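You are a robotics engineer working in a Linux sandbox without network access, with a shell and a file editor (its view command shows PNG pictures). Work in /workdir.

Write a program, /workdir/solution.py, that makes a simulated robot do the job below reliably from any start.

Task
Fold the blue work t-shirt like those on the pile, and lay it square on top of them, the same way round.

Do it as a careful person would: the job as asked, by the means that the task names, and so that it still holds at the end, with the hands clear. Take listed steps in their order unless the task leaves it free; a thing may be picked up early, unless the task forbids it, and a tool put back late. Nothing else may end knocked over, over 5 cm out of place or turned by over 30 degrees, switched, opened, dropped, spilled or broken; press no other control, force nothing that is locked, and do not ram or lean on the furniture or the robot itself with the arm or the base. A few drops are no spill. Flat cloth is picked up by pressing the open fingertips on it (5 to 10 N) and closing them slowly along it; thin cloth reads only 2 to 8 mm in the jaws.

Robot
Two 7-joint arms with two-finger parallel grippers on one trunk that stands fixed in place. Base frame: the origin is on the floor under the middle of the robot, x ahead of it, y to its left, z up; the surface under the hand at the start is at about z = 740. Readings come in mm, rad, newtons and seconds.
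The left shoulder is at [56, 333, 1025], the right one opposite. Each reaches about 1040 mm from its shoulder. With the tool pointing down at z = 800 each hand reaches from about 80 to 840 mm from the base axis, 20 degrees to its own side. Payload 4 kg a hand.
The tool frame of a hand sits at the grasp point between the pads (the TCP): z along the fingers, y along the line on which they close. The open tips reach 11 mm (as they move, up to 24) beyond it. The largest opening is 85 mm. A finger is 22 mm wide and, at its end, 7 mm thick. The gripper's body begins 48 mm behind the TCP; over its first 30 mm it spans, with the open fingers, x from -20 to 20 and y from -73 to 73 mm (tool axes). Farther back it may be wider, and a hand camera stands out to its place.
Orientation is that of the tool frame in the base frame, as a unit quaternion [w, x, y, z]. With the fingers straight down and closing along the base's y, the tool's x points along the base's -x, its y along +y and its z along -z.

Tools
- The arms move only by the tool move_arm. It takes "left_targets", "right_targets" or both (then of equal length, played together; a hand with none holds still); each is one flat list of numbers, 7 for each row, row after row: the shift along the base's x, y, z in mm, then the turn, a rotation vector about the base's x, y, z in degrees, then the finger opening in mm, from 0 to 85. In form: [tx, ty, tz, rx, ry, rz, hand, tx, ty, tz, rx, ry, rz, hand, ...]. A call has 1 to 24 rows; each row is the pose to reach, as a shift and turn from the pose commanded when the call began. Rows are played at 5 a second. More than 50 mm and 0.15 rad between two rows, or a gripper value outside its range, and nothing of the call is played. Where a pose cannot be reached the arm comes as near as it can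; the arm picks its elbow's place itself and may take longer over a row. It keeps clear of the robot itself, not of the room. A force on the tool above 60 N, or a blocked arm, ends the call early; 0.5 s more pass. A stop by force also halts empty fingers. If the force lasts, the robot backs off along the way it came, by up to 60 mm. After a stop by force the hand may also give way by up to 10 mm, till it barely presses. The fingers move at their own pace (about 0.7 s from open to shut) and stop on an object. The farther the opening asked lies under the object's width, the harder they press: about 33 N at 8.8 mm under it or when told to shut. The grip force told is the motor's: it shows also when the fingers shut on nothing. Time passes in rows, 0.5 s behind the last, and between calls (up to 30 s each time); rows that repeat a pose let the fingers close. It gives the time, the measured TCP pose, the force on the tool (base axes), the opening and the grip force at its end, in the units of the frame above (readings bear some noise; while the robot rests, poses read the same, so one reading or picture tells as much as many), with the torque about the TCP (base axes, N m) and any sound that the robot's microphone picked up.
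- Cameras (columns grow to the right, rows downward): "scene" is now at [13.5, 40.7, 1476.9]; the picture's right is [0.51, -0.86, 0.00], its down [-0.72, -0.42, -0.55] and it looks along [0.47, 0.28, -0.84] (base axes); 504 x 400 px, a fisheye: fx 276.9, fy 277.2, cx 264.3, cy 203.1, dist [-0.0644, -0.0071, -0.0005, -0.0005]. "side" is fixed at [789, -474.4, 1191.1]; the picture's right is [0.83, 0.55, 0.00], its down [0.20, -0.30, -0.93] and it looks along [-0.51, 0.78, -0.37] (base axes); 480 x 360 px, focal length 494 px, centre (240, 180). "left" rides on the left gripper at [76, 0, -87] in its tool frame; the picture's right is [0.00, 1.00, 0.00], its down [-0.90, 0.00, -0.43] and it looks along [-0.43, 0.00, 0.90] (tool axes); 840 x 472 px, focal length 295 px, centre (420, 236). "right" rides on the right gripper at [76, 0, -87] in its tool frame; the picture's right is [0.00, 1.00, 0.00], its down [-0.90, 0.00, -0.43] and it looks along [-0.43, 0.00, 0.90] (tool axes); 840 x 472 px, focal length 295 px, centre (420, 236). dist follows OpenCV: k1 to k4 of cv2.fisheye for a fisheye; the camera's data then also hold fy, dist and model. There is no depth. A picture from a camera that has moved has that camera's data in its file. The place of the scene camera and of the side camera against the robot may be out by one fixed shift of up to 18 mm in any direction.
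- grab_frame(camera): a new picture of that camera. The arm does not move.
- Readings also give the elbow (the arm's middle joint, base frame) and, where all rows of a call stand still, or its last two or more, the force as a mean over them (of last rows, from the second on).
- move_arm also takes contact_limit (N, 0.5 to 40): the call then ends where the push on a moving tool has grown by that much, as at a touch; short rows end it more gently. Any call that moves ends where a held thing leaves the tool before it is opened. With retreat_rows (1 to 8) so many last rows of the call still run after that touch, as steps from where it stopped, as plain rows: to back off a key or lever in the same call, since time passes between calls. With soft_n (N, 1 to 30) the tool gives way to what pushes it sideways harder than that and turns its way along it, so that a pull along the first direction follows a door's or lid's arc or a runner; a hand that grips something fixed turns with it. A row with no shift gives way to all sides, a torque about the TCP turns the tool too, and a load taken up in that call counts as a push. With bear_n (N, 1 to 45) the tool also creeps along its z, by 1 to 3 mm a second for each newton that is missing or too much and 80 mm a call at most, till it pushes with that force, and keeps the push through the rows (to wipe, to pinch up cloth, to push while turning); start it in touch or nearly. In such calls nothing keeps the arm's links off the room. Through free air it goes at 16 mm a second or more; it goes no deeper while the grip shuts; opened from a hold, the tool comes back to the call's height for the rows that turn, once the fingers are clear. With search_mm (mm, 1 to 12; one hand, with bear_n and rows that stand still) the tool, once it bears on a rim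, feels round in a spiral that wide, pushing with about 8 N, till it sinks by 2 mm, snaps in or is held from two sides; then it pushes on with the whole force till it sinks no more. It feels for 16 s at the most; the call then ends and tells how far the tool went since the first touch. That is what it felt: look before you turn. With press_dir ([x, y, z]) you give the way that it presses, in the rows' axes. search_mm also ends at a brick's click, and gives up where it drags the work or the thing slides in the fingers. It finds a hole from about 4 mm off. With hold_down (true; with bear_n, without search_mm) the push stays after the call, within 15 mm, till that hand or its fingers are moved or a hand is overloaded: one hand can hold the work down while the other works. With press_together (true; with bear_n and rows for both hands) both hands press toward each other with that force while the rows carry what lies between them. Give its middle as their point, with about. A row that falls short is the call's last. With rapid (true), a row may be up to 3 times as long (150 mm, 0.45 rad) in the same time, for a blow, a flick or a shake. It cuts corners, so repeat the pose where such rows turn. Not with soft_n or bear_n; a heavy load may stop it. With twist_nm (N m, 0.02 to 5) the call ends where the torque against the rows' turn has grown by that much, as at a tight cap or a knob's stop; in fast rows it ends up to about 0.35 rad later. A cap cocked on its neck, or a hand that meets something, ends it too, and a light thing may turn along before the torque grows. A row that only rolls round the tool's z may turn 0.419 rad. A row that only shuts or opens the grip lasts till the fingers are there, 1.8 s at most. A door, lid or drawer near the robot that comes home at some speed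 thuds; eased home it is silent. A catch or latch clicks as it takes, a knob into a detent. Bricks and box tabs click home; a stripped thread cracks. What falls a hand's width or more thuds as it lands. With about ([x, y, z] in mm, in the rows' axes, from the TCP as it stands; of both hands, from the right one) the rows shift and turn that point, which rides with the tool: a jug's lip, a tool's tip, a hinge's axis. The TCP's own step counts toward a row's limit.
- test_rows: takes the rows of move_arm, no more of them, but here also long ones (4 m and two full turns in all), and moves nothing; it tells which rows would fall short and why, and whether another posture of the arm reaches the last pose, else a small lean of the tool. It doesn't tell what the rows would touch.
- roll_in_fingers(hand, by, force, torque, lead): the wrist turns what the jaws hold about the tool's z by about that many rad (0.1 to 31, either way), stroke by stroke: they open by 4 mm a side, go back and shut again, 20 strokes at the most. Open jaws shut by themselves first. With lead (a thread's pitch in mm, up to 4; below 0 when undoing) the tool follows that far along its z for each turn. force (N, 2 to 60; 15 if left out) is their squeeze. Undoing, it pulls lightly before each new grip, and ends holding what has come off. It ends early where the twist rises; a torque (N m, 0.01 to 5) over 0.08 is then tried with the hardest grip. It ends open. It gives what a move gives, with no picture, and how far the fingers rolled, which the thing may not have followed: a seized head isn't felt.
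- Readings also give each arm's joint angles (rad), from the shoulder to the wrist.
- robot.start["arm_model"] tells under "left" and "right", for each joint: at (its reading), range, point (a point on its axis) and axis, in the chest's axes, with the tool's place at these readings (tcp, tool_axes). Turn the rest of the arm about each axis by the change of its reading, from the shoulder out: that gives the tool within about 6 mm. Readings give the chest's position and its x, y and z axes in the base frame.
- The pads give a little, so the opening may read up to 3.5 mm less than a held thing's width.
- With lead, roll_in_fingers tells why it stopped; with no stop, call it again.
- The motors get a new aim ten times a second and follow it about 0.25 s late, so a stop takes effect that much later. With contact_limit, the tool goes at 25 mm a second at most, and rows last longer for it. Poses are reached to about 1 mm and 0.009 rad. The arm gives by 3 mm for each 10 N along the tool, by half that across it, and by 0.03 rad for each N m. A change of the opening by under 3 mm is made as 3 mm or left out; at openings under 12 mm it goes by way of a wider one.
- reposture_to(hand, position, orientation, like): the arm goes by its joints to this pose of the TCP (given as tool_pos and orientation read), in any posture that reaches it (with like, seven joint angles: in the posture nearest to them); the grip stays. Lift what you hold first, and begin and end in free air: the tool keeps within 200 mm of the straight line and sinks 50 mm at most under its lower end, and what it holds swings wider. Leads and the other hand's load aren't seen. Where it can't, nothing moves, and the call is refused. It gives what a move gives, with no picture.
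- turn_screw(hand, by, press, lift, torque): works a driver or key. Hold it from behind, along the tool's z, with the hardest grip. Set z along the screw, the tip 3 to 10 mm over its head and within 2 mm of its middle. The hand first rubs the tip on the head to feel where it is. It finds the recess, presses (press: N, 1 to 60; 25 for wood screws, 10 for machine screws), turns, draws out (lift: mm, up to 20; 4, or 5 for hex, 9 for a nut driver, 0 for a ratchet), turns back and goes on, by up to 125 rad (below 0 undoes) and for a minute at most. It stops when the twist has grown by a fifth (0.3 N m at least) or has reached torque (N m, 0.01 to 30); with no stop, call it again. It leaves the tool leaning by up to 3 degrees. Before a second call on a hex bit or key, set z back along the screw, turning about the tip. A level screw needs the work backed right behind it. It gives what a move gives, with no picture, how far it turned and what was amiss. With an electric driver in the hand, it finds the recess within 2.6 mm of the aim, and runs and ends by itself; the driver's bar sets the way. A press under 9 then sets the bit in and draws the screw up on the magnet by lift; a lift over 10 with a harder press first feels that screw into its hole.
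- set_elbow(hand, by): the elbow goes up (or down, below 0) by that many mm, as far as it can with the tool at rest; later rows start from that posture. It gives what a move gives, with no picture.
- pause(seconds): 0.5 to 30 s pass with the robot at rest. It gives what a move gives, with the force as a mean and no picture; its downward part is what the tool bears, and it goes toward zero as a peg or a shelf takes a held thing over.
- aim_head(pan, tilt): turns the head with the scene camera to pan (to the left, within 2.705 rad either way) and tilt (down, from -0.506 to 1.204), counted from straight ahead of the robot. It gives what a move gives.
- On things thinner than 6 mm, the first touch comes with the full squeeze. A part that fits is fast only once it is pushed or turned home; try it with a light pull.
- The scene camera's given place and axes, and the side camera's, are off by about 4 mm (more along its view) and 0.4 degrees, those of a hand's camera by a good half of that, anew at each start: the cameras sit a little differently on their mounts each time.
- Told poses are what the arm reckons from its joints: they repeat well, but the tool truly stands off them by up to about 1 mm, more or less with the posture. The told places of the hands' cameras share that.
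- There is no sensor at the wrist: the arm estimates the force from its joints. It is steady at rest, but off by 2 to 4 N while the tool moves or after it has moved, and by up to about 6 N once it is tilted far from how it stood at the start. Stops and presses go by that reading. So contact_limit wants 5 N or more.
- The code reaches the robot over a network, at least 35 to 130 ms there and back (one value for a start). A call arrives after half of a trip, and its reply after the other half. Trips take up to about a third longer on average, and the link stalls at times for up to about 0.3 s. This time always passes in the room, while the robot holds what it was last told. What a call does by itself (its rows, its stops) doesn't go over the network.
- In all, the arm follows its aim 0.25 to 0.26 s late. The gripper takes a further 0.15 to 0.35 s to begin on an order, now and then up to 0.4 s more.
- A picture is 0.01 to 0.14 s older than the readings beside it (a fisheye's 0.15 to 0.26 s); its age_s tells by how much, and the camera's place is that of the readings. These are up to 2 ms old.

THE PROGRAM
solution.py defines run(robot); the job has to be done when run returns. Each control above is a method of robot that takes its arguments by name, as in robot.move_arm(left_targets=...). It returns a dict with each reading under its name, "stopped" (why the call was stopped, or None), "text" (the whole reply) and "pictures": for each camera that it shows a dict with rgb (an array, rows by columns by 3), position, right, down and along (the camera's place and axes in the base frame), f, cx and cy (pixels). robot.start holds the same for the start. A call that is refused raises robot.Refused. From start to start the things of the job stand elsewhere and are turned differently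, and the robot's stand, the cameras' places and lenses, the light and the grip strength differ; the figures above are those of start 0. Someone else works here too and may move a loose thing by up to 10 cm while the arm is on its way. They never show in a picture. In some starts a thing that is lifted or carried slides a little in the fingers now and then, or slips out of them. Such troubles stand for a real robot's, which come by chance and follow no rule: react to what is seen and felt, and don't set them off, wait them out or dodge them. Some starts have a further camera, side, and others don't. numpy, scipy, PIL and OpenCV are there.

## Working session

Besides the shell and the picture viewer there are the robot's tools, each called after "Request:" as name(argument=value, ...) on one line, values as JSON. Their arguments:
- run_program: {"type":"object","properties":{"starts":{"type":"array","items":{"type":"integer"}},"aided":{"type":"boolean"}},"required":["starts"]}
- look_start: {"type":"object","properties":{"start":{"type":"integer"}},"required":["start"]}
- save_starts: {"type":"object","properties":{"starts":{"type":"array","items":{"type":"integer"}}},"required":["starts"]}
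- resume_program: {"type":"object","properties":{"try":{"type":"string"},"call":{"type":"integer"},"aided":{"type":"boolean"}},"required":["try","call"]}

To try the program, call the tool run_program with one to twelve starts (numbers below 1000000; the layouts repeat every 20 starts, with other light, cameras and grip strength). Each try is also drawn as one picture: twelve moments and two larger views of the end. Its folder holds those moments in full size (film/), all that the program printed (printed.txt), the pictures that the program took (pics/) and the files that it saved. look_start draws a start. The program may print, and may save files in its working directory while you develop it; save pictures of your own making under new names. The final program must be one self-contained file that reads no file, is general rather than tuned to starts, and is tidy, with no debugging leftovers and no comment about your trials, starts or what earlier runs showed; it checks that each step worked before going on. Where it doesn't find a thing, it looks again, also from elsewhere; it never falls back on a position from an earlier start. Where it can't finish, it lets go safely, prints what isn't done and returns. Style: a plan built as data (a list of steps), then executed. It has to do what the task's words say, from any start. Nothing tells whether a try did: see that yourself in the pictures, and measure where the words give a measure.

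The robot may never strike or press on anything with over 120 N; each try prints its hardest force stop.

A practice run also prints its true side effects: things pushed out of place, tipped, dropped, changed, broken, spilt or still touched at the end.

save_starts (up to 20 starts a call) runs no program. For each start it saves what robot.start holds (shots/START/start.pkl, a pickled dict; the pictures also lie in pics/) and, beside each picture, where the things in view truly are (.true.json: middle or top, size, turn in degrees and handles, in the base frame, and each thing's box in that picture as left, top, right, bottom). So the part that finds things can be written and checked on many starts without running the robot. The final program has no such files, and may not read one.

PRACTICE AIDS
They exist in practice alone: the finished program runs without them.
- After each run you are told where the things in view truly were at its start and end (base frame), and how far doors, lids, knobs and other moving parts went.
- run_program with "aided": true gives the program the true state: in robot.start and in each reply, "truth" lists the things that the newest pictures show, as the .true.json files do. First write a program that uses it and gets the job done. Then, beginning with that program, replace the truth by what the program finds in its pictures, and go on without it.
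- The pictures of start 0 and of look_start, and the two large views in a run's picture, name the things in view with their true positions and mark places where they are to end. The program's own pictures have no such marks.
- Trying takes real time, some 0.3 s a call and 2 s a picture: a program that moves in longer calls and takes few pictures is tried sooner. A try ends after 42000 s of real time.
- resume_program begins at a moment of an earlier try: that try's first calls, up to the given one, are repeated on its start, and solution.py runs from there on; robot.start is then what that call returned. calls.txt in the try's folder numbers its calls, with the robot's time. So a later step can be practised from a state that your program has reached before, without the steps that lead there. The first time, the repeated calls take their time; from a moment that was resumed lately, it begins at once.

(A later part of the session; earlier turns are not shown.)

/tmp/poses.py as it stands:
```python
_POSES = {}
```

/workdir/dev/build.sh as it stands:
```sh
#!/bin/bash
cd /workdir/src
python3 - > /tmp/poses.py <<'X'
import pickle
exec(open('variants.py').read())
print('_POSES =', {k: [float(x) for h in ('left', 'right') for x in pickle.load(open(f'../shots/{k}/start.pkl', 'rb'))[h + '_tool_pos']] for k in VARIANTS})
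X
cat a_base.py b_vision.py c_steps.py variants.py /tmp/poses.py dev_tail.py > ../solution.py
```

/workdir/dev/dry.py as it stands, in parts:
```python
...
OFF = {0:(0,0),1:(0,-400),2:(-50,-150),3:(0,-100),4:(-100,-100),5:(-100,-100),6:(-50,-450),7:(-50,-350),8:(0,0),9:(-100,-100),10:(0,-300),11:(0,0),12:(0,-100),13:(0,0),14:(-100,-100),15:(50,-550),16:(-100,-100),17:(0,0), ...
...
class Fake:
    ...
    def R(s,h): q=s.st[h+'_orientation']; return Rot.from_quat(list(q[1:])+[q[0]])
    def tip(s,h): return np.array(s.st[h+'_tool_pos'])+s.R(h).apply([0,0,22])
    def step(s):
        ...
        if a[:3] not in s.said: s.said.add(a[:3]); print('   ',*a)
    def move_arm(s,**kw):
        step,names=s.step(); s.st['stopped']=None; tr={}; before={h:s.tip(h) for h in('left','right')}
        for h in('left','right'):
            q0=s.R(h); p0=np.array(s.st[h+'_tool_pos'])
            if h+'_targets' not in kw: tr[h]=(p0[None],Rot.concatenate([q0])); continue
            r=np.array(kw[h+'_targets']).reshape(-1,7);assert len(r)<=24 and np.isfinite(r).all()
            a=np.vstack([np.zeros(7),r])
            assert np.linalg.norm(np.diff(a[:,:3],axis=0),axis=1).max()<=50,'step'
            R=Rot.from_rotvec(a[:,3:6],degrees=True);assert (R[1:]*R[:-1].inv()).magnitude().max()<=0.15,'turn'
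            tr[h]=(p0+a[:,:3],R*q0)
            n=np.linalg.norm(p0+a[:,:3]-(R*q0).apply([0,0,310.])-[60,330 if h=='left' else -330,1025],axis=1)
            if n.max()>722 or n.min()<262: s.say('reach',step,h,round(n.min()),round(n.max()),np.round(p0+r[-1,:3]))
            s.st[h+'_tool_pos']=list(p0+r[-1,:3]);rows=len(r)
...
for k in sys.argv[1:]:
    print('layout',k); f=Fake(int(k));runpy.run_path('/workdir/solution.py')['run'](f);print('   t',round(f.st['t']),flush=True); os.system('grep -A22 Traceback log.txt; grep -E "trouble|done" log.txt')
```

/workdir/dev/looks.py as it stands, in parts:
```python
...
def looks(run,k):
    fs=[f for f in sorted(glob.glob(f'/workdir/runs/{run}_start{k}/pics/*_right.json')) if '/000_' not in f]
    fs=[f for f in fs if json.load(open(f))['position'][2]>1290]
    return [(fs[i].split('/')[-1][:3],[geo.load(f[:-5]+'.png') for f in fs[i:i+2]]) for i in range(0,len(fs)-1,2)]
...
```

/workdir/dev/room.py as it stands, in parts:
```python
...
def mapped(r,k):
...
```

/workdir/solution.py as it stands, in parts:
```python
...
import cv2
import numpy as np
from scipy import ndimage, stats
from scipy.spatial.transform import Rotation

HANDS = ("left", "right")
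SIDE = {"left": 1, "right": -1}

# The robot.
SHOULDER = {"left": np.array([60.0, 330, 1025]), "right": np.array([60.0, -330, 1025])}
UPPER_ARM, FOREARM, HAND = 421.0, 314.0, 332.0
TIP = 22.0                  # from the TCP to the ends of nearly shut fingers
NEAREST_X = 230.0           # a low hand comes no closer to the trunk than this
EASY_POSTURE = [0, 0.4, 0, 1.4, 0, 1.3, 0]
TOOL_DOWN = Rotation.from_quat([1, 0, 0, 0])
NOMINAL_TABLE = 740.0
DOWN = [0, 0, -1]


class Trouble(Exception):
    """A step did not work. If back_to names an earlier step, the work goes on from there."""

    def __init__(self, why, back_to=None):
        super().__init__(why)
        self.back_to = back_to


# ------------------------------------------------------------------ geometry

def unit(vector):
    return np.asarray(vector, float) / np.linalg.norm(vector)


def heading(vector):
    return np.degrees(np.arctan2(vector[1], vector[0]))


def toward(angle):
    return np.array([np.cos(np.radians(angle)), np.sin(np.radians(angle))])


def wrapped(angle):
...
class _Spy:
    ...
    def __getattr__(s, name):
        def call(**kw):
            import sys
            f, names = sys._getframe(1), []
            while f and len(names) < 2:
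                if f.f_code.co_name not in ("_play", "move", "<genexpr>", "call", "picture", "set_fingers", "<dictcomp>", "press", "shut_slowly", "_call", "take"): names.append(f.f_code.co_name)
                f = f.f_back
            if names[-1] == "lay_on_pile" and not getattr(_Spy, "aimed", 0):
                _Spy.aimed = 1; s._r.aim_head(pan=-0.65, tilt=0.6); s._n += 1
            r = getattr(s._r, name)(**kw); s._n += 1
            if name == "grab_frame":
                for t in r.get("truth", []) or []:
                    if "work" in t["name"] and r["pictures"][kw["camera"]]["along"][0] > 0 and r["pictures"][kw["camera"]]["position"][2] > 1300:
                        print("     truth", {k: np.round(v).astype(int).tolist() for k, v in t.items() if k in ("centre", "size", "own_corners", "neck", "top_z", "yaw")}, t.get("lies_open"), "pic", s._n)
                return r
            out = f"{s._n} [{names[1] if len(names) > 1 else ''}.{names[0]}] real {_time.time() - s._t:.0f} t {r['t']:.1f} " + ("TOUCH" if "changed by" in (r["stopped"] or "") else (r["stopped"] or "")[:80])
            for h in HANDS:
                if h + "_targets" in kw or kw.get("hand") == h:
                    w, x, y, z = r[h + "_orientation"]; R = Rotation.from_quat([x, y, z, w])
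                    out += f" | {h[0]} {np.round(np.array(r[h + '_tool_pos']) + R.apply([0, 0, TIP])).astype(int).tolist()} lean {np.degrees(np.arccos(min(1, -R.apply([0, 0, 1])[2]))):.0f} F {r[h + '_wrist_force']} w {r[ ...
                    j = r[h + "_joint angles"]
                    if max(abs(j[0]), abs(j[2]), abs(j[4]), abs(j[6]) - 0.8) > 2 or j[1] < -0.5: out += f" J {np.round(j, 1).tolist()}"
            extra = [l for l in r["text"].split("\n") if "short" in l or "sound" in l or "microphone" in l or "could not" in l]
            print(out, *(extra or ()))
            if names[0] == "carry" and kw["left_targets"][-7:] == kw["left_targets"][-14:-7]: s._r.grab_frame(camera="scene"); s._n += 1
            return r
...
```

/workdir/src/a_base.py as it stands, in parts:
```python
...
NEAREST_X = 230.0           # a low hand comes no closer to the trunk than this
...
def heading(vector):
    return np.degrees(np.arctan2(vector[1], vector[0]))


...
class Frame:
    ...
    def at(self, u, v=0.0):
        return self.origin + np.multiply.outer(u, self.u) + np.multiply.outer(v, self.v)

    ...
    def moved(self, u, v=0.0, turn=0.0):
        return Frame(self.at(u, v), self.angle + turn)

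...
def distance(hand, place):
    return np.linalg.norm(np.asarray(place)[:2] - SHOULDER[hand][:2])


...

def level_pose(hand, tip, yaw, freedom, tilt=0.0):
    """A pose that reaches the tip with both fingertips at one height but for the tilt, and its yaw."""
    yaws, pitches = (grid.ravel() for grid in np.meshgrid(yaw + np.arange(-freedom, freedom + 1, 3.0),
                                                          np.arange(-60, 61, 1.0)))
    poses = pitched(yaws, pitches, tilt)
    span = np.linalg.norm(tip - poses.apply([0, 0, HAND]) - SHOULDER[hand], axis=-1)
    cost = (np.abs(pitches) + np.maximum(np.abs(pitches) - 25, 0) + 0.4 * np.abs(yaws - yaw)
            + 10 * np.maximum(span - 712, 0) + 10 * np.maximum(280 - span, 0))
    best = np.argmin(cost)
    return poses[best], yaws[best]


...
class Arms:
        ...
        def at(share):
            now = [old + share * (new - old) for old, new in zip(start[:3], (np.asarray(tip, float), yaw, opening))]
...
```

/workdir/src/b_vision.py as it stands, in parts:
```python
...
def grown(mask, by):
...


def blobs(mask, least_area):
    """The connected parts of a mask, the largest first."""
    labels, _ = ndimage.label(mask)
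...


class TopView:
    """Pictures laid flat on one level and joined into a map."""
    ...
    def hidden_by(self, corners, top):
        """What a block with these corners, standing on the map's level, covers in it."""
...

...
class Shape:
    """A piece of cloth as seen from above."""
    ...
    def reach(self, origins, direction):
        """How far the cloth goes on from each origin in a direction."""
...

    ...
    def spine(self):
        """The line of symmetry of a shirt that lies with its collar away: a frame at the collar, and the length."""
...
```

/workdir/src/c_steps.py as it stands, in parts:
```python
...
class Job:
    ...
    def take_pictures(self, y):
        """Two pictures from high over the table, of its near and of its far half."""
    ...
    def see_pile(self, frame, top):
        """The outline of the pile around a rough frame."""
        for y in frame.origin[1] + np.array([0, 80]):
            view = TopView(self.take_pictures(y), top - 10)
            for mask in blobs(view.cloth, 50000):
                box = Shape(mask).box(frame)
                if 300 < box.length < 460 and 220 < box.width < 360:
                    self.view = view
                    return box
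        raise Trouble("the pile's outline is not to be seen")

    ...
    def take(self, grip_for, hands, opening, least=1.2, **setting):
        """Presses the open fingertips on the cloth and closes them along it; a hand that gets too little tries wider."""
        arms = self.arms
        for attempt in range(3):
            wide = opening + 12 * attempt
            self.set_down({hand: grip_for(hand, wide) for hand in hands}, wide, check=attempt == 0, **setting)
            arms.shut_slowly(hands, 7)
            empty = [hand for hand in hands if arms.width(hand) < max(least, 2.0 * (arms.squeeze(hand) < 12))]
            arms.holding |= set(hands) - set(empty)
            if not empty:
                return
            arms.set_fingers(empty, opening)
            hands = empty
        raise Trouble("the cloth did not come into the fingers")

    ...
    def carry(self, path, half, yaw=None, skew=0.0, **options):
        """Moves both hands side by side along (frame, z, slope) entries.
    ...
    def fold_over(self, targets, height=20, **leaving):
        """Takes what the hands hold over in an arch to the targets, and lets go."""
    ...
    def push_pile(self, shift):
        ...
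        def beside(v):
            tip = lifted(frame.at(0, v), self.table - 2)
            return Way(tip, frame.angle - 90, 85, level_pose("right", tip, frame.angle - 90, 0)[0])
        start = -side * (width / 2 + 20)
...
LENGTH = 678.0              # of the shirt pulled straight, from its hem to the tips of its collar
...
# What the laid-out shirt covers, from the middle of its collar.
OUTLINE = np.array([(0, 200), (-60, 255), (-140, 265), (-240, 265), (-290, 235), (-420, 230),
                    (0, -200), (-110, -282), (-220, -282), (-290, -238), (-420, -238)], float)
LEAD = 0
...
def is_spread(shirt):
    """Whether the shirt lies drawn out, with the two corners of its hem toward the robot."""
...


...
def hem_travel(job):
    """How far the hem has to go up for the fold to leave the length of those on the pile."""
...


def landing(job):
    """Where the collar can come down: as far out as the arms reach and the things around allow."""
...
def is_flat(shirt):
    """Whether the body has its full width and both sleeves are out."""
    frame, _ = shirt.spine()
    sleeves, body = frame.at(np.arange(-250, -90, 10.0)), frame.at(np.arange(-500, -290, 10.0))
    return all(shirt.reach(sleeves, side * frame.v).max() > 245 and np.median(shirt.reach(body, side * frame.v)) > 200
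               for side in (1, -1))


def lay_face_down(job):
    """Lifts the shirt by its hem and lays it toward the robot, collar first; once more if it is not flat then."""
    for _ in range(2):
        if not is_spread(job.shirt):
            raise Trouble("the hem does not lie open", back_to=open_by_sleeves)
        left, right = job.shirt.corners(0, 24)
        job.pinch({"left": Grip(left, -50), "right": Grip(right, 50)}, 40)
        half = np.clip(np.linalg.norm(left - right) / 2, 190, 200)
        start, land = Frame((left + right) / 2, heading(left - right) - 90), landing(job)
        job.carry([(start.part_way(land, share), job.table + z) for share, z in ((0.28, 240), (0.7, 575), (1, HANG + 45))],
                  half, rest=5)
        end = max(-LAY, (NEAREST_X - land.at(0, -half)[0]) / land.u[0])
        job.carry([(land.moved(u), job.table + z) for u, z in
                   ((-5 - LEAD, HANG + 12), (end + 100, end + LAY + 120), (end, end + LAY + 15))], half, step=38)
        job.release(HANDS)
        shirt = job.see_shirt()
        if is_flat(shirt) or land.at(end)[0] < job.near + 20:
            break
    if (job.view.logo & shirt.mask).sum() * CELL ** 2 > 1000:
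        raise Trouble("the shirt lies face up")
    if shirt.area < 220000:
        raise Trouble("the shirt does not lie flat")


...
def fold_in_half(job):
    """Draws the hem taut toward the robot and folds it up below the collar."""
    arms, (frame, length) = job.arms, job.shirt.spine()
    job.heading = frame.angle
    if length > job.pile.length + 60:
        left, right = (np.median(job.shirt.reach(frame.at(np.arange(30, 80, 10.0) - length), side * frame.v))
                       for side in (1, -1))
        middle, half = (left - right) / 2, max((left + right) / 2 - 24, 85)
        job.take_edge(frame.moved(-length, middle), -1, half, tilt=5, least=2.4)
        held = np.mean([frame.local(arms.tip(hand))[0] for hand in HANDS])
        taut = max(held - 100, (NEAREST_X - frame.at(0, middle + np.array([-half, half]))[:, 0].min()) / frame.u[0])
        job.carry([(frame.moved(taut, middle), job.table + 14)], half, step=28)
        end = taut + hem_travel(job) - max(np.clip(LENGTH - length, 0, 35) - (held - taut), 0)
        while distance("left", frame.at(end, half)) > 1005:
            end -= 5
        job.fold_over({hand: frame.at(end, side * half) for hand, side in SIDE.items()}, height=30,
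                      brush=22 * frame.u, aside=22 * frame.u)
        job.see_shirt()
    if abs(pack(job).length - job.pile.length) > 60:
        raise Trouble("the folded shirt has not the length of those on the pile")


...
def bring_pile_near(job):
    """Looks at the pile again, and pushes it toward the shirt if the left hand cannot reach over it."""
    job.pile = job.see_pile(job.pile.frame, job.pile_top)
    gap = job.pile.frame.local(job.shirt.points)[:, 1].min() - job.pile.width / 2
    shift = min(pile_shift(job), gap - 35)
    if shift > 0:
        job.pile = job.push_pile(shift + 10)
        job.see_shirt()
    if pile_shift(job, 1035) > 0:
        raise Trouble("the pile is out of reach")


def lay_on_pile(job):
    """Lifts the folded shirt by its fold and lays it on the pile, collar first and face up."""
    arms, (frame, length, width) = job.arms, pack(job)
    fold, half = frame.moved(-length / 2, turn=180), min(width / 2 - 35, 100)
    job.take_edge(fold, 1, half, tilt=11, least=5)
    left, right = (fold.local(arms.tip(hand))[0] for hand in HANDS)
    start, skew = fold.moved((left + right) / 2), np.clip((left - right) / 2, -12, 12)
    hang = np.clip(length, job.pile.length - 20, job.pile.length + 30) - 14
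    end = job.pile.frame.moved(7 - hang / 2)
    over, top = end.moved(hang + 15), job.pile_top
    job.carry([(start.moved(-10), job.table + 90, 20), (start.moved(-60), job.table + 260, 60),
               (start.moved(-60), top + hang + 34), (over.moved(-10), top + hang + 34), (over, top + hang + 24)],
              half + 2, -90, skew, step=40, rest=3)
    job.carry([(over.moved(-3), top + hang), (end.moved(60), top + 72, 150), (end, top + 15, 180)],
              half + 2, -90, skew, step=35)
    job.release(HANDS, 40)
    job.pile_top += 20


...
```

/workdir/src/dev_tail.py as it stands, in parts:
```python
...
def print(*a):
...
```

```bash
cd /workdir && cat dev/room.py; cat dev/ends.py; cat dev/looks.py
```

```text
# usage: room.py RUN_start... : the free table as the survey maps it
exec(open('/workdir/dev/looks.py').read().split("if __name__")[0])
class J: pass
def mapped(r,k):
    dx,dy=OFF[k%20]; L=looks(r,k); job=J(); job.table=740; job.pile_top=779
    v=TopView(L[1][1],769); c=np.array([481+dx,-352+dy]); job.pile=Shape([m for m in blobs(v.cloth,50000) if m[cell_of(c)]][0]).box(Frame(c,0))
    frame,length,width=job.pile
    job.right = frame.at(np.array([-length / 2, length / 2]), width / 2 + 8)[:, 1].max()
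    view=TopView(L[2][1],745)
    corners = frame.at(np.array([-1, -1, 1, 1]) * (length / 2 + 12) + 6, np.array([-1, 1, 1, -1]) * (width / 2 + 10))
    heap=Shape(blobs(view.cloth & ~view.hidden_by(corners, 779), 15000)[0]); job.middle=job.right+330
    top, rows = Shape(view.surface_around(heap.mask)), np.arange(-60, 61, 10.0)
    job.room = top.depth
    job.near, job.far = (heap.centre[0] + way * np.median(top.reach(Frame(heap.centre, 0).at(0, rows), [way, 0])) for way in (-1, 1))
    job.left = job.middle + np.median(top.reach(Frame((job.near, job.middle), 0).at(np.arange(50, 250, 10.0)), [0, 1]))
    job.middle = (job.left + job.right) / 2
    return job,view,top
if __name__=='__main__':
    ims=[]
    for a in sys.argv[1:]:
        r,k=a.split('_'); k=int(k); dx,dy=OFF[k%20]; job,view,top=mapped(r,k)
        c=Canvas(view.rgb,180+dx,1030+dx,-300+dy,520+dy,1.5,0.7); c.mask(top.mask)
        f=landing(job); H=np.array([(0,80),(-60,215),(-110,282),(-260,280),(-290,235),(-675,228)],float); H=np.vstack([H,H[::-1]*[1,-1]]); H[:,0]+=20
        c.line(f.at(*H.T),(0,255,255),True); ims.append(c.im)
        print(a,'near/far',round(job.near-dx),round(job.far-dx),'right/left',round(job.right-dy),round(job.left-dy),'landing',np.round(f.origin-[dx,dy]),round(f.angle,1))
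    mont(ims,'/workdir/v/m.png',4,480,sys.argv[1:])
# usage: ends.py RUN width start...  : the end on the pile (T frame) with the outline of the pile as first seen (green) and its true box (yellow)
exec(open('/workdir/dev/looks.py').read().split("if __name__")[0])
run,w=sys.argv[1],int(sys.argv[2]); ims=[];lab=[]
def pile_mask(P,z,c):
    v=TopView(P,z); m=[m for m in blobs(v.cloth,30000) if m[cell_of(c)]]
    return v,(m[0] if m else None)
for a in sys.argv[3:]:
    r,k=(a.split('_') if '_' in a else (run,a)); k=int(k); dx,dy=OFF[k%20]; L=looks(r,k); T=Frame((481+dx,-352+dy),1)
    v0,m0=pile_mask(L[1][1],769,T.origin); name,P=L[-1]; v,m=pile_mask(P,790,T.origin)
    c=Canvas(v.rgb,220+dx,740+dx,-572+dy,-132+dy,0.66,0.7); c.mask(m0)
    c.line(T.at(np.array([-186,-186,186,186]),np.array([-143,143,143,-143])),(0,255,255),True)
    ims.append(c.im); lab.append(f'{a}:{name}')
    for tag,mm in (('pile',m0),('end',m)):
        if mm is None: continue
        s=Shape(mm); b=s.box(T); u,vv=T.local(s.points).T; U,V=b.frame.local(s.points).T
        print(a,tag,f'box {b.length:.0f}x{b.width:.0f} at',np.round(T.local(b.frame.origin)),f'turn {b.frame.angle-1:.1f} | extent u {u.min():.0f} {u.max():.0f} v {vv.min():.0f} {vv.max():.0f} | own {np.ptp(U):.0f}x{np.ptp(V):.0f} fill {len(u)*4/np.ptp(U)/np.ptp(V):.2f}')
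mont(ims,'/workdir/v/m.png',min(len(ims),3),w,lab)
# usage: looks.py RUN cols width start[:from[:to]]...   mosaics of each look, in the T frame
exec(open('/workdir/dev/vt.py').read())
def looks(run,k):
    fs=[f for f in sorted(glob.glob(f'/workdir/runs/{run}_start{k}/pics/*_right.json')) if '/000_' not in f]
    fs=[f for f in fs if json.load(open(f))['position'][2]>1290]
    return [(fs[i].split('/')[-1][:3],[geo.load(f[:-5]+'.png') for f in fs[i:i+2]]) for i in range(0,len(fs)-1,2)]
if __name__=='__main__':
    run,n,w=sys.argv[1],int(sys.argv[2]),int(sys.argv[3]); ims=[];lab=[]
    for a in sys.argv[4:]:
        a=[int(x) for x in a.split(':')]; k=a[0]; dx,dy=OFF[k%20]
        for name,P in looks(run,k)[(a[1] if len(a)>1 else 4):(a[2] if len(a)>2 else None)]:
            pile=P[0]['position'][1]-dy<-100 and OFF[k%20][1]>-560 and abs(P[0]['position'][1]-70)>5
            y=P[0]['position'][1]-dy if pile else 85
            v=TopView(P,795 if pile else 745); c=Canvas(v.rgb,220+dx,1010+dx,y-400+dy,y+400+dy,1.0,0.7)
            ims.append(geo.grid(c.im[:,:,::-1],220,1010,y-400,y+400,1.0)); lab.append(f'{k}:{name}')
        while len(ims)%n and os.environ.get('PAD'): ims.append(ims[-1]*0); lab.append('')
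    mont(ims,'/workdir/v/m.png',n,w,lab)
```

```bash
cd /workdir && python3 - <<'EOF'
p='/workdir/src/c_steps.py'; s=open(p).read()
s=s.replace("OUTLINE = np.array([(0, 200), (-60, 255), (-140, 265), (-240, 265), (-290, 235), (-420, 230),\n                    (0, -200), (-110, -282)","OUTLINE = np.array([(-30, 225), (-90, 265), (-160, 265), (-240, 265), (-290, 235), (-420, 230),\n                    (-30, -225), (-110, -282)")
s=s.replace("frame.at(np.arange(-500, -290, 10.0))","frame.at(np.arange(-440, -290, 10.0))")
s=s.replace("if shirt.area < 220000:","if shirt.area < 380 * shirt.spine()[1] or shirt.spine()[1] < 400:")
old=s[s.index("        taut = max(held - 100"):s.index("        job.fold_over({hand: frame.at(end, side * half)")]
new='''        nearest = (NEAREST_X - frame.at(0, middle + np.array([-half, half]))[:, 0].min()) / frame.u[0]
        farthest = next(u for u in np.arange(0, -500, -5.0) if distance("left", frame.at(u, half)) < 1005)
        taut = max(min(held - 100, farthest - hem_travel(job)), nearest)
        job.carry([(frame.moved(taut, middle), job.table + 14)], half, step=28)
        slack = max(np.clip(LENGTH - length, 0, 35) - (held - taut), 0)
        end = min(taut + hem_travel(job) - slack, farthest)
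'''
s=s.replace(old,new)
open(p,'w').write(s)
EOF
bash dev/build.sh; cat dev/vt.py | head -30; python3 dev/dry.py 15 6 1 18 7 10 | grep -v "close"
```

```text
import sys,glob,json; sys.path.insert(0,'/workdir/dev')
import geo; from mont import mont
import os
src=''.join(open('/workdir/src/'+f).read() for f in ('a_base.py','b_vision.py','c_steps.py') if os.path.exists('/workdir/src/'+f))
exec(compile(src,'src','exec'))
OFF = {0:(0,0),1:(0,-400),2:(-50,-150),3:(0,-100),4:(-100,-100),5:(-100,-100),6:(-50,-450),7:(-50,-350),8:(0,0),9:(-100,-100),10:(0,-300),11:(0,0),12:(0,-100),13:(0,0),14:(-100,-100),15:(50,-550),16:(-100,-100),17:(0,0),18:(-100,-400),19:(-100,-450)}
def pics(run,k): return [geo.load(f) for f in sorted(glob.glob(f'/workdir/runs/{run}_start{k}/pics/*_right.png')) if '/000_' not in f]
class Canvas:
    def __init__(s,rgb,x0,x1,y0,y1,res=1.0,gamma=0.8):
        xs=np.arange(x1,x0,-res);ys=np.arange(y1,y0,-res);X,Y=np.meshgrid(xs,ys,indexing='ij')
        o=cv2.remap(np.float32(rgb),np.float32((Y-GRID[0,0,1])/CELL),np.float32((X-GRID[0,0,0])/CELL),cv2.INTER_LINEAR)
        s.im=np.ascontiguousarray(np.clip(255*(np.maximum(o,0)/255)**gamma,0,255).astype(np.uint8)[:,:,::-1]);s.a=(x1,y1,res)
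    def p(s,q): return (int(round((s.a[1]-q[1])/s.a[2])),int(round((s.a[0]-q[0])/s.a[2])))
    def dot(s,q,c=(0,0,255),r=4): cv2.circle(s.im,s.p(q),r,c,-1)
    def line(s,pts,c=(0,255,255),closed=False): cv2.polylines(s.im,[np.int32([s.p(q) for q in pts])],closed,c,1)
    def mask(s,m,c=(0,255,0)):
        for k in cv2.findContours(np.uint8(m),cv2.RETR_LIST,cv2.CHAIN_APPROX_NONE)[0]: s.line(GRID[k[:,0,1],k[:,0,0]],c,True)
layout 15
    lean open_by_sleeves left 33
    landing   [786. 125.] 0 486
    lean straighten_sides left 25
    lean turn_round left 31
    pile bring_pile_near  [481. -46.]
   t 297
trouble: the pile is out of reach
trouble: the pile is out of reach
trouble: the pile is out of reach
not done: bring the pile within reach; lay the shirt on the pile; check how it lies; put the pile back in its place
layout 6
    landing   [895.  29.] -2 595
    lean turn_round left 26
    pile bring_pile_near  [ 481. -134.]
    pile put_pile_back  [ 481. -351.]
   t 315
done
layout 1
    landing   [866.  65.] 0 566
    pile bring_pile_near  [ 481. -144.]
    pile put_pile_back  [ 481. -351.]
   t 309
done
layout 18
    landing   [955.   9.] -4 634
    pile bring_pile_near  [ 481. -213.]
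    pile put_pile_back  [ 481. -350.]
   t 297
done
layout 7
    landing   [945.  20.] -3 634
    pile bring_pile_near  [ 481. -234.]
    pile put_pile_back  [ 481. -351.]
   t 306
done
layout 10
    landing   [916.  19.] -3 616
    pile bring_pile_near  [ 481. -243.]
    pile put_pile_back  [ 481. -350.]
   t 304
done
```

```bash
cd /workdir && cat > dev/checks.py <<'EOF'
exec(open('/workdir/dev/room.py').read().split("if __name__=='__main__':\n    ims")[0])
for a in sys.argv[1:]:
    r,k=a.split('_'); k=int(k); dx,dy=OFF[k%20]; job,view,top=mapped(r,k); L=looks(r,k); f=landing(job)
    print(a,'landing',np.round(f.origin-[dx,dy]),round(f.angle,1),'pile %.0f x %.0f'%job.pile[1:], 'near/far',round(job.near-dx),round(job.far-dx),'r/l',round(job.right-dy),round(job.left-dy))
    frame,length,width=job.pile
    corners = frame.at(np.array([-1, -1, 1, 1]) * (length / 2 + 12) + 6, np.array([-1, 1, 1, -1]) * (width / 2 + 10))
    for i,(name,P) in enumerate(L[3:9]):
        v=TopView(P,745); b=blobs(v.cloth & ~v.hidden_by(corners,779),15000)
        if not b: continue
        sh=Shape(b[0]); ac=np.subtract(*sh.corners(0)); out=f'   {name} area {sh.area/1000:.0f} across {np.linalg.norm(ac):.0f} {heading(ac)-90:.0f} spread {is_spread(sh)}'
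        if i>=2:
            fr,ln=sh.spine(); out+=f' len {ln:.0f} flat {is_flat(sh)} ratio {sh.area/ln:.0f} sides'
            for lo,hi in ((0.1,0.3),(0.85,0.95),(0.1,0.95)):
                out+=' '+str([int(sh.reach(fr.at(-ln*np.linspace(lo,hi,30)),s*fr.v).max()) for s in (1,-1)])
        print(out)
EOF
python3 dev/checks.py 023_60 023_62 023_63 023_64 023_65 023_68 020_60 020_64 2>&1 | tail -70
```

```text
023_60 landing [952.  19.] -3.3 pile 360 x 276 near/far 297 992 r/l -201 469
   029 area 48 across 240 -17 spread False
   047 area 175 across 446 7 spread True
   070 area 311 across 454 -4 spread True len 668 flat True ratio 465 sides [278, 283] [235, 233] [278, 283]
   090 area 218 across 463 -2 spread True len 661 flat False ratio 329 sides [137, 149] [234, 234] [234, 234]
   109 area 178 across 251 0 spread False len 657 flat False ratio 271 sides [137, 151] [138, 141] [151, 151]
   123 area 176 across 249 -1 spread False len 655 flat False ratio 268 sides [144, 143] [138, 141] [149, 146]
023_62 landing [959.  32.] -1.9 pile 361 x 274 near/far 304 1001 r/l -203 447
   029 area 48 across 241 8 spread False
   047 area 202 across 443 2 spread True
   070 area 302 across 441 -9 spread True len 657 flat True ratio 459 sides [278, 280] [228, 226] [278, 281]
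   090 area 215 across 447 -7 spread True len 658 flat False ratio 326 sides [151, 147] [215, 233] [215, 233]
   109 area 180 across 229 -7 spread False len 661 flat False ratio 272 sides [151, 148] [126, 127] [156, 156]
   122 area 176 across 232 -9 spread False len 650 flat False ratio 271 sides [152, 142] [126, 129] [151, 151]
023_63 landing [952.  11.] -4.0 pile 358 x 276 near/far 297 992 r/l -201 453
   029 area 47 across 239 -4 spread False
   047 area 178 across 445 8 spread True
   069 area 294 across 446 -6 spread True len 656 flat True ratio 448 sides [270, 271] [228, 211] [270, 270]
   089 area 216 across 428 -8 spread True len 649 flat False ratio 332 sides [145, 162] [216, 214] [215, 214]
   108 area 181 across 214 -9 spread False len 645 flat False ratio 281 sides [144, 157] [138, 144] [164, 163]
   126 area 170 across 228 -8 spread False len 642 flat False ratio 264 sides [148, 155] [131, 148] [148, 156]
023_64 landing [949.  21.] -3.6 pile 362 x 278 near/far 294 989 r/l -195 478
   029 area 48 across 242 6 spread False
   047 area 182 across 450 7 spread True
   070 area 302 across 461 -6 spread True len 654 flat True ratio 462 sides [283, 285] [230, 231] [280, 287]
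   091 area 211 across 413 -6 spread True len 628 flat False ratio 336 sides [158, 187] [205, 200] [205, 200]
   103 area 213 across 407 -5 spread True len 629 flat False ratio 339 sides [153, 193] [204, 199] [204, 199]
   122 area 194 across 250 -4 spread False len 631 flat False ratio 308 sides [173, 186] [142, 148] [173, 184]
023_65 landing [953.   3.] -4.5 pile 357 x 274 near/far 298 987 r/l -204 449
   028 area 46 across 238 3 spread False
   047 area 181 across 447 5 spread True
   070 area 298 across 454 -5 spread True len 659 flat True ratio 453 sides [281, 282] [225, 223] [280, 282]
   090 area 211 across 449 -7 spread True len 659 flat False ratio 321 sides [153, 143] [211, 229] [211, 229]
   109 area 181 across 248 -6 spread False len 656 flat False ratio 276 sides [156, 143] [144, 131] [154, 154]
   122 area 176 across 248 -6 spread False len 646 flat False ratio 272 sides [150, 152] [139, 139] [150, 152]
023_68 landing [953.  27.] -2.6 pile 359 x 276 near/far 298 993 r/l -200 474
   029 area 48 across 243 1 spread False
   047 area 188 across 450 7 spread True
   070 area 310 across 451 -4 spread True len 671 flat True ratio 461 sides [291, 289] [229, 229] [289, 290]
   090 area 222 across 476 -4 spread True len 673 flat False ratio 330 sides [141, 145] [243, 237] [243, 237]
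   109 area 175 across 233 -1 spread False len 666 flat False ratio 263 sides [143, 142] [125, 132] [148, 150]
   126 area 101 across 290 -4 spread False len 382 flat False ratio 265 sides [142, 142] [146, 157] [148, 157]
020_60 landing [951.  21.] -3.2 pile 359 x 276 near/far 296 991 r/l -200 471
   031 area 48 across 240 -17 spread False
   063 area 160 across 437 -0 spread True
   093 area 209 across 446 -29 spread True len 624 flat False ratio 335 sides [140, 138] [209, 211] [277, 261]
   115 area 159 across 267 -19 spread False len 617 flat False ratio 257 sides [137, 135] [139, 163] [147, 161]
   130 area 149 across 259 -20 spread False len 620 flat False ratio 241 sides [133, 133] [148, 141] [147, 141]
020_64 landing [953.  22.] -3.8 pile 361 x 278 near/far 298 991 r/l -193 477
   031 area 48 across 242 6 spread False
   062 area 158 across 432 2 spread True
   092 area 217 across 467 -28 spread True len 655 flat False ratio 331 sides [146, 148] [214, 220] [269, 238]
   114 area 183 across 284 -11 spread False len 655 flat False ratio 279 sides [143, 143] [159, 172] [166, 173]
   135 area 168 across 211 -29 spread False len 649 flat False ratio 259 sides [146, 141] [160, 111] [164, 158]
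   150 area 161 across 210 -29 spread False len 646 flat False ratio 249 sides [142, 139] [136, 130] [149, 153]
```

```bash
cd /workdir && sed -i 's/if pile_shift(job, 1035) > 0:/if pile_shift(job, 1060) > 0:/' src/c_steps.py && bash dev/build.sh && cat > dev/ghost.py <<'EOF'
# records the dry run's moves of some starts and writes a solution.py that plays them in the air over heap and pile
import sys
ks=sys.argv[1:]; sys.argv=sys.argv[:1]
exec(open('/workdir/dev/dry.py').read())
class Rec(Fake):
    def move_arm(s,**kw):
        step,names=s.step(); e={}
        for h in('left','right'):
            if h+'_targets' in kw:
                r=np.array(kw[h+'_targets']).reshape(-1,7); R=Rot.from_rotvec(r[:,3:6],degrees=True)*s.R(h)
                e[h]=np.round(np.c_[np.array(s.st[h+'_tool_pos'])+r[:,:3],R.as_quat()],4).tolist()
        nm=[n for n in names[1:] if n not in("_play","move","<genexpr>","call","_call","step","move_arm")]
        if not({'press','shut_slowly','set_fingers'}&set(names)): s.calls.append((step+'.'+nm[0],e))
        return Fake.move_arm(s,**kw)
    def reposture_to(s,hand,position,orientation,like=None):
        s.calls.append(('re',dict(hand=hand,position=position,orientation=orientation,like=like))); return Fake.reposture_to(s,hand,position,orientation,like)
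D={}
for k in ks:
    f=Rec(int(k)); f.calls=[]; key=[float(x) for h in('left','right') for x in f.start[h+'_tool_pos']]
    runpy.run_path('/workdir/solution.py')['run'](f); D[int(k)]=(key,OFF[int(k)%20],f.calls); os.system('grep -A22 Traceback log.txt; grep -E "trouble|done" log.txt')
open('/workdir/solution.py','w').write('D='+repr(D)+'''
import numpy as np
from scipy.spatial.transform import Rotation as Rot
def run(robot):
    L=open("log.txt","w"); r=robot.start; p=np.r_[r["left_tool_pos"],r["right_tool_pos"]]
    k=min(D,key=lambda k:np.abs(p-D[k][0]).sum()); _,off,calls=D[k]
    def meas(h): q=r[h+"_orientation"]; return np.array(r[h+"_tool_pos"],float),Rot.from_quat([*q[1:],q[0]])
    at={h:meas(h) for h in("left","right")}
    def floor(t):
        x,y=t[:2]-off
        d=lambda x0,x1,y0,y1: np.hypot(max(x0-x,x-x1,0),max(y0-y,y-y1,0))
        return max(758,875-1.5*max(d(420,730,-90,210)-70,0),800-1.5*max(d(295,670,-500,-205)-50,0))
    for n,(name,e) in enumerate(calls):
      try:
        if name=="re": r=robot.reposture_to(**e); at[e["hand"]]=meas(e["hand"]); continue
        rows={}
        for h,a in e.items():
            a=np.array(a); R=Rot.from_quat(a[:,3:]); P=a[:,:3].copy()
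            for i in range(len(P)): t=P[i]+R[i].apply([0,0,22]); P[i,2]+=max(floor(t)-t[2],0)
            rows[h]=[at[h]]+[(P[i],R[i]) for i in range(len(P))]
        out={h:[] for h in rows}
        for i in range(len(next(iter(rows.values())))-1):
            m=int(max(max(np.linalg.norm(w[i+1][0]-w[i][0])/48,(w[i+1][1]*w[i][1].inv()).magnitude()/0.14) for w in rows.values()))+1
            for h,w in rows.items():
                for j in range(1,m+1): out[h].append((w[i][0]+j/m*(w[i+1][0]-w[i][0]),Rot.from_rotvec(j/m*(w[i+1][1]*w[i][1].inv()).as_rotvec())*w[i][1]))
        for i in range(0,len(next(iter(out.values()))),24):
            r=robot.move_arm(**{h+"_targets":np.round([[*(P-at[h][0]),*(R*at[h][1].inv()).as_rotvec(degrees=True),30] for P,R in w[i:i+24]],3).ravel().tolist() for h,w in out.items()})
            s=f"{n} {name} t {r['t']:.0f} {(r['stopped'] or '')[:70]}"
            for h,w in out.items():
                at[h]=w[i:i+24][-1]; P,R=meas(h); miss=np.linalg.norm(P+R.apply([0,0,22])-at[h][0]-at[h][1].apply([0,0,22])); ang=np.degrees((R*at[h][1].inv()).magnitude())
                s+=f" | {h[0]} {np.round(at[h][0]+at[h][1].apply([0,0,22])).astype(int).tolist()} J {np.round(r[h+'_joint angles'],1).tolist()}"+(f" MISS {miss:.0f} {ang:.0f}deg" if miss>6 or ang>4 else "")
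                if r["stopped"] or miss>12: at[h]=(P,R)
            s+=" ".join(l[:200] for l in r["text"].split("\\n") if "short" in l or "could not" in l)
            L.write(s+"\\n"); L.flush()
        if name.endswith("take_pictures") and len(e)==2 and calls[n+1][0].endswith("take_pictures") and len(calls[n+1][1])==1:
            for h in e:
                j=r[h+"_joint angles"]
                if max(abs(j[0]),abs(j[2]),abs(j[4]))>2 or j[1]<-0.6:
                    q=at[h][1].as_quat(); r=robot.reposture_to(hand=h,position=at[h][0].tolist(),orientation=[q[3],*q[:3]],like=[0,0.4,0,1.4,0,1.3,0]); at[h]=meas(h); L.write("unwind "+h+"\\n")
      except robot.Refused as x: L.write(f"{n} {name} REFUSED {x}\\n")
''')
EOF
python3 dev/ghost.py 19 18 6 15 4 1 | grep -v close; ls -la solution.py
```

```text
done
done
done
done
done
done
    landing   [926.  20.] -3 611
    lean turn_round left 26
    pile bring_pile_near  [ 481. -164.]
    pile put_pile_back  [ 481. -351.]
    landing   [955.   9.] -4 634
    pile bring_pile_near  [ 481. -213.]
    pile put_pile_back  [ 481. -350.]
    landing   [895.  29.] -2 595
    lean turn_round left 26
    pile bring_pile_near  [ 481. -134.]
    pile put_pile_back  [ 481. -351.]
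    lean open_by_sleeves left 33
    landing   [786. 125.] 0 486
    lean straighten_sides left 25
    lean turn_round left 31
    pile bring_pile_near  [481. -46.]
    lean lay_on_pile left 49
    pile put_pile_back  [ 481. -338.]
    landing   [955.   9.] -4 634
    landing   [866.  65.] 0 566
    pile bring_pile_near  [ 481. -144.]
    pile put_pile_back  [ 481. -351.]
-rw-r--r-- 1 agent agent 665508 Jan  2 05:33 solution.py
```

Request:
run_program(starts=[19,18,6,15,4,1], aided=true)

```text
start 19: the program ran to its end; ended at 332 s after 108 calls; force stops 0; side effects: none; picture: runs/024_start19/film.png
truly, at the start (base frame, mm): blue work t-shirt middle [469.0, -403.0, 777.0], its own corners (two of the hem, then the upper outer ends) [[364.0, -421.0, 742.0], [470.0, -369.0, 742.0], [403.0, -272.0, 741.0], [409.0, -448.0, 741.0]], the middle of its top edge [595.0, -326.0, 742.0], 14% lying open; pot brush middle [634.0, 55.0, 802.0], turned -90.0 degrees; brush pot middle [536.0, 45.0, 765.0], turned -90.0 degrees; red towel middle [383.0, 147.0, 767.0], its own corners [[353.0, 168.0, 745.0], [309.0, 45.0, 745.0], [459.0, 103.0, 768.0], [477.0, 264.0, 741.0]], 25% lying open; pot strainer middle [520.0, 141.0, 760.0], turned -90.0 degrees; folded blue t-shirt middle [381.0, -802.0, 769.0], turned -89.0 degrees; brush block middle [634.0, 55.0, 753.0], turned -90.0 degrees; folded blue t-shirt middle [398.0, -797.0, 749.0], turned -91.0 degrees; steel tray middle [347.0, 137.0, 752.0], turned -90.0 degrees; dust lid middle [608.0, 137.0, 750.0], turned -90.0 degrees; pot funnel middle [520.0, 223.0, 762.0], turned -90.0 degrees; brush pot leaflet middle [791.0, 72.0, 873.0], turned -90.0 degrees
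truly, at the end (base frame, mm): blue work t-shirt middle [469.0, -403.0, 777.0], its own corners (two of the hem, then the upper outer ends) [[364.0, -421.0, 742.0], [470.0, -369.0, 742.0], [403.0, -272.0, 741.0], [409.0, -448.0, 741.0]], the middle of its top edge [595.0, -326.0, 742.0], 14% lying open

start 18: the program ran to its end; ended at 307 s after 103 calls; force stops 0; side effects: none; picture: runs/024_start18/film.png
truly, at the start (base frame, mm): blue work t-shirt middle [492.0, -369.0, 777.0], its own corners (two of the hem, then the upper outer ends) [[400.0, -423.0, 742.0], [481.0, -337.0, 742.0], [385.0, -269.0, 741.0], [452.0, -432.0, 741.0]], the middle of its top edge [584.0, -253.0, 742.0], 14% lying open; pot brush middle [634.0, 105.0, 802.0], turned -90.0 degrees; brush pot middle [536.0, 95.0, 765.0], turned -90.0 degrees; folded blue t-shirt middle [381.0, -752.0, 769.0], turned -89.0 degrees; folded blue t-shirt middle [398.0, -747.0, 749.0], turned -91.0 degrees; brush block middle [634.0, 105.0, 753.0], turned -90.0 degrees; red towel middle [382.0, 197.0, 767.0], its own corners [[353.0, 218.0, 745.0], [309.0, 95.0, 745.0], [459.0, 153.0, 768.0], [477.0, 315.0, 741.0]], 25% lying open; pot strainer middle [520.0, 191.0, 760.0], turned -90.0 degrees
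truly, at the end (base frame, mm): blue work t-shirt middle [492.0, -369.0, 777.0], its own corners (two of the hem, then the upper outer ends) [[400.0, -423.0, 742.0], [481.0, -337.0, 742.0], [385.0, -269.0, 741.0], [452.0, -432.0, 741.0]], the middle of its top edge [584.0, -253.0, 742.0], 14% lying open

start 6: the program ran to its end; ended at 332 s after 109 calls; force stops 0; side effects: none; picture: runs/024_start6/film.png
truly, at the start (base frame, mm): blue work t-shirt middle [579.0, -406.0, 777.0], its own corners (two of the hem, then the upper outer ends) [[477.0, -437.0, 742.0], [576.0, -373.0, 742.0], [498.0, -284.0, 741.0], [525.0, -458.0, 741.0]], the middle of its top edge [695.0, -314.0, 742.0], 14% lying open; folded blue t-shirt middle [431.0, -802.0, 769.0], turned -89.0 degrees; folded blue t-shirt middle [448.0, -797.0, 749.0], turned -91.0 degrees; pot brush middle [684.0, 55.0, 802.0], turned -90.0 degrees; brush pot middle [586.0, 45.0, 765.0], turned -90.0 degrees; red towel middle [433.0, 147.0, 767.0], its own corners [[403.0, 168.0, 745.0], [359.0, 45.0, 745.0], [509.0, 103.0, 768.0], [527.0, 264.0, 741.0]], 25% lying open; steel tray middle [397.0, 137.0, 752.0], turned -90.0 degrees; pot strainer middle [570.0, 141.0, 760.0], turned -90.0 degrees; brush block middle [684.0, 55.0, 753.0], turned -90.0 degrees
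truly, at the end (base frame, mm): blue work t-shirt middle [579.0, -406.0, 777.0], its own corners (two of the hem, then the upper outer ends) [[477.0, -437.0, 742.0], [576.0, -373.0, 742.0], [498.0, -284.0, 741.0], [525.0, -458.0, 741.0]], the middle of its top edge [695.0, -314.0, 742.0], 14% lying open

start 15: the program ran to its end; ended at 341 s after 112 calls; force stops 0; side effects: none; picture: runs/024_start15/film.png
truly, at the start (base frame, mm): blue work t-shirt middle [611.0, -512.0, 777.0], its own corners (two of the hem, then the upper outer ends) [[508.0, -539.0, 742.0], [610.0, -478.0, 742.0], [536.0, -387.0, 741.0], [556.0, -562.0, 741.0]], the middle of its top edge [732.0, -425.0, 742.0], 14% lying open; red towel middle [533.0, 47.0, 767.0], its own corners [[503.0, 68.0, 745.0], [459.0, -55.0, 745.0], [609.0, 3.0, 768.0], [627.0, 164.0, 741.0]], 25% lying open; steel tray middle [497.0, 37.0, 752.0], turned -90.0 degrees; pot strainer middle [670.0, 41.0, 760.0], turned -90.0 degrees; brush pot middle [686.0, -55.0, 765.0], turned -90.0 degrees; pot brush middle [784.0, -45.0, 802.0], turned -90.0 degrees; pot funnel middle [670.0, 123.0, 762.0], turned -90.0 degrees; dust lid middle [758.0, 37.0, 750.0], turned -90.0 degrees; brush block middle [784.0, -45.0, 753.0], turned -90.0 degrees; folded blue t-shirt middle [531.0, -902.0, 769.0], turned -89.0 degrees; folded blue t-shirt middle [548.0, -897.0, 749.0], turned -91.0 degrees
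truly, at the end (base frame, mm): blue work t-shirt middle [611.0, -512.0, 777.0], its own corners (two of the hem, then the upper outer ends) [[508.0, -539.0, 742.0], [610.0, -478.0, 742.0], [536.0, -387.0, 741.0], [556.0, -562.0, 741.0]], the middle of its top edge [732.0, -425.0, 742.0], 14% lying open

start 4: the program ran to its end; ended at 237 s after 82 calls; force stops 0; side effects: none; picture: runs/024_start4/film.png
truly, at the start (base frame, mm): blue work t-shirt middle [431.0, -20.0, 777.0], its own corners (two of the hem, then the upper outer ends) [[344.0, -82.0, 742.0], [418.0, 11.0, 742.0], [317.0, 70.0, 741.0], [397.0, -86.0, 741.0]], the middle of its top edge [513.0, 103.0, 742.0], 14% lying open; brush pot middle [536.0, 395.0, 765.0], turned -90.0 degrees; pot brush middle [634.0, 405.0, 802.0], turned -90.0 degrees; folded blue t-shirt middle [381.0, -452.0, 769.0], turned -89.0 degrees; folded blue t-shirt middle [398.0, -447.0, 749.0], turned -91.0 degrees; red towel middle [382.0, 497.0, 767.0], its own corners [[353.0, 518.0, 745.0], [309.0, 395.0, 745.0], [459.0, 453.0, 768.0], [477.0, 615.0, 741.0]], 25% lying open; brush block middle [634.0, 405.0, 753.0], turned -90.0 degrees; pot strainer middle [520.0, 491.0, 760.0], turned -90.0 degrees
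truly, at the end (base frame, mm): blue work t-shirt middle [431.0, -20.0, 777.0], its own corners (two of the hem, then the upper outer ends) [[344.0, -82.0, 742.0], [418.0, 11.0, 742.0], [317.0, 70.0, 741.0], [397.0, -86.0, 741.0]], the middle of its top edge [513.0, 103.0, 742.0], 14% lying open; red towel middle [382.0, 497.0, 767.0], its own corners [[353.0, 518.0, 745.0], [309.0, 395.0, 745.0], [459.0, 453.0, 768.0], [477.0, 615.0, 741.0]], 25% lying open; pot funnel middle [520.0, 573.0, 762.0], turned -90.0 degrees; steel tray middle [347.0, 487.0, 752.0], turned -90.0 degrees; pot strainer middle [520.0, 491.0, 760.0], turned -90.0 degrees; pot brush middle [634.0, 405.0, 802.0], turned -90.0 degrees; dust lid middle [608.0, 487.0, 750.0], turned -90.0 degrees; brush pot middle [536.0, 395.0, 765.0], turned -90.0 degrees

start 1: the program ran to its end; ended at 321 s after 107 calls; force stops 0; side effects: none; picture: runs/024_start1/film.png
truly, at the start (base frame, mm): blue work t-shirt middle [607.0, -282.0, 777.0], its own corners (two of the hem, then the upper outer ends) [[515.0, -336.0, 742.0], [596.0, -250.0, 742.0], [500.0, -182.0, 741.0], [567.0, -345.0, 741.0]], the middle of its top edge [699.0, -166.0, 742.0], 14% lying open; brush pot middle [636.0, 95.0, 765.0], turned -90.0 degrees; red towel middle [482.0, 197.0, 767.0], its own corners [[453.0, 218.0, 745.0], [409.0, 95.0, 745.0], [559.0, 153.0, 768.0], [577.0, 315.0, 741.0]], 25% lying open; steel tray middle [447.0, 187.0, 752.0], turned -90.0 degrees; pot brush middle [734.0, 105.0, 802.0], turned -90.0 degrees; pot strainer middle [620.0, 191.0, 760.0], turned -90.0 degrees
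truly, at the end (base frame, mm): blue work t-shirt middle [607.0, -282.0, 777.0], its own corners (two of the hem, then the upper outer ends) [[515.0, -336.0, 742.0], [596.0, -250.0, 742.0], [500.0, -182.0, 741.0], [567.0, -345.0, 741.0]], the middle of its top edge [699.0, -166.0, 742.0], 14% lying open
```

```bash
cd /workdir; for k in 19 18 6 15 4 1; do echo "== $k"; grep -E "MISS|REFUSED|unwind|short|could not|block" runs/024_start$k/log.txt | cut -c1-330; done; sed -n '/lay_on_pile/p' runs/024_start19/log.txt | cut -c1-250
```

```text
== 19
== 18
== 6
== 15
== 4
== 1
unwind right
93 lay_on_pile.set_down t 292  | l [551, -160, 861] J [0.6, 1.2, -0.9, 0.6, 0.8, 1.5, 0.5] | r [551, -360, 875] J [-0.4, 0.6, -0.5, 1.6, 0.3, 1.0, -1.8]
94 lay_on_pile.set_down t 294  | l [551, -160, 859] J [0.6, 1.3, -1.0, 0.3, 0.7, 1.7, 0.7] | r [551, -360, 875] J [-0.3, 0.8, -0.4, 1.3, 0.3, 1.3, -1.7]
95 lay_on_pile.carry t 300  | l [580, -512, 1156] J [0.8, 1.1, -0.7, 0.6, 1.3, 0.3, -0.1] | r [580, -716, 1156] J [-0.8, 0.6, -0.4, 0.6, 0.3, 1.6, -1.0]
96 lay_on_pile.carry t 301  | l [580, -512, 1156] J [0.8, 1.1, -0.7, 0.6, 1.3, 0.3, -0.1] | r [580, -716, 1156] J [-0.8, 0.6, -0.4, 0.6, 0.3, 1.6, -1.0]
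97 lay_on_pile.carry t 304  | l [212, -512, 818] J [1.1, 1.3, -1.0, 0.7, 0.8, 0.9, -0.1] | r [212, -716, 800] J [-1.5, 0.6, -0.4, 1.9, 0.3, 0.7, -0.7]
98 lay_on_pile.release t 306  | l [212, -512, 914] J [1.1, 1.2, -1.0, 0.7, 0.8, 0.9, -0.1] | r [212, -716, 914] J [-1.6, 0.4, -0.5, 1.8, 0.2, 1.0, -0.6]
```

```bash
cd /workdir && python3 - <<'EOF'
p='/workdir/src/a_base.py'; s=open(p).read()
s=s.replace('''def level_pose(hand, tip, yaw, freedom, tilt=0.0):
    """A pose that reaches the tip with both fingertips at one height but for the tilt, and its yaw."""''','''def level_pose(hand, tip, yaw, freedom, tilt=0.0, pitch=0.0):
    """A pose near yaw and pitch that reaches the tip with both fingertips level but for the tilt, and its yaw."""''')
s=s.replace("cost = (np.abs(pitches) + np.maximum","cost = (np.abs(pitches - pitch) + np.maximum")
open(p,'w').write(s)
p='/workdir/src/c_steps.py'; s=open(p).read()
s=s.replace('level_pose("right", tip, frame.angle - 90, 0)[0])','level_pose("right", tip, frame.angle - 90, 0, pitch=-15 * side)[0])')
s=s.replace('''        for y in frame.origin[1] + np.array([0, 80]):
            view = TopView(self.take_pictures(y), top - 10)
            for mask in blobs(view.cloth, 50000):''','''        for y in frame.origin[1] + np.array([0, 80]):
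            view = TopView(self.take_pictures(y), top - 10)
            for mask in blobs(view.cloth & ~grown(self.shirt.mask, 10) if self.shirt else view.cloth, 50000):''')
s=s.replace("    job.pile_top += 20\n","    job.shirt, job.pile_top = None, top + 20\n")
open(p,'w').write(s)
EOF
cat > src/variants.py <<'EOF'
VARIANTS = {80: {}, 84: {}, 95: {}, 82: dict(LEAD=35), 81: dict(LEAD=35), 99: dict(LEAD=35)}
EOF
```

```text
(no output)
```

Request:
save_starts(starts=[80,81,82,84,95,99])

```text
shots/80: start.pkl, pics/000_scene.true.json, pics/000_right.true.json, pics/000_left.true.json, pics/000_side.true.json
shots/81: start.pkl, pics/000_scene.true.json, pics/000_right.true.json, pics/000_left.true.json, pics/000_side.true.json
shots/82: start.pkl, pics/000_scene.true.json, pics/000_right.true.json, pics/000_left.true.json, pics/000_side.true.json
shots/84: start.pkl, pics/000_scene.true.json, pics/000_right.true.json, pics/000_left.true.json, pics/000_side.true.json
shots/95: start.pkl, pics/000_scene.true.json, pics/000_right.true.json, pics/000_left.true.json, pics/000_side.true.json
shots/99: start.pkl, pics/000_scene.true.json, pics/000_right.true.json, pics/000_left.true.json, pics/000_side.true.json
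```

```bash
cd /workdir && bash dev/build.sh && python3 dev/dry.py 80 81 95 99 | grep -v close; cp src/c_steps.py old/c_steps_025.py; cp src/a_base.py old/a_base_025.py; cp src/b_vision.py old/b_vision_025.py
```

```text
layout 80
    landing   [956.   5.] -4 634
   t 235
done
layout 81
    landing   [866.  64.] 0 566
    pile bring_pile_near  [ 481. -143.]
    pile put_pile_back  [ 481. -350.]
   t 310
done
layout 95
    lean open_by_sleeves left 33
    landing   [786. 125.] 0 486
    lean straighten_sides left 25
    lean turn_round left 31
    reach bring_pile_near right 685 745 [ 531. -750.  760.]
    pile bring_pile_near  [481. -46.]
    lean lay_on_pile left 49
    pile put_pile_back  [ 481. -338.]
   t 328
done
layout 99
    landing   [926.  20.] -3 611
    lean turn_round left 26
    pile bring_pile_near  [ 481. -164.]
    pile put_pile_back  [ 481. -351.]
   t 315
done
```

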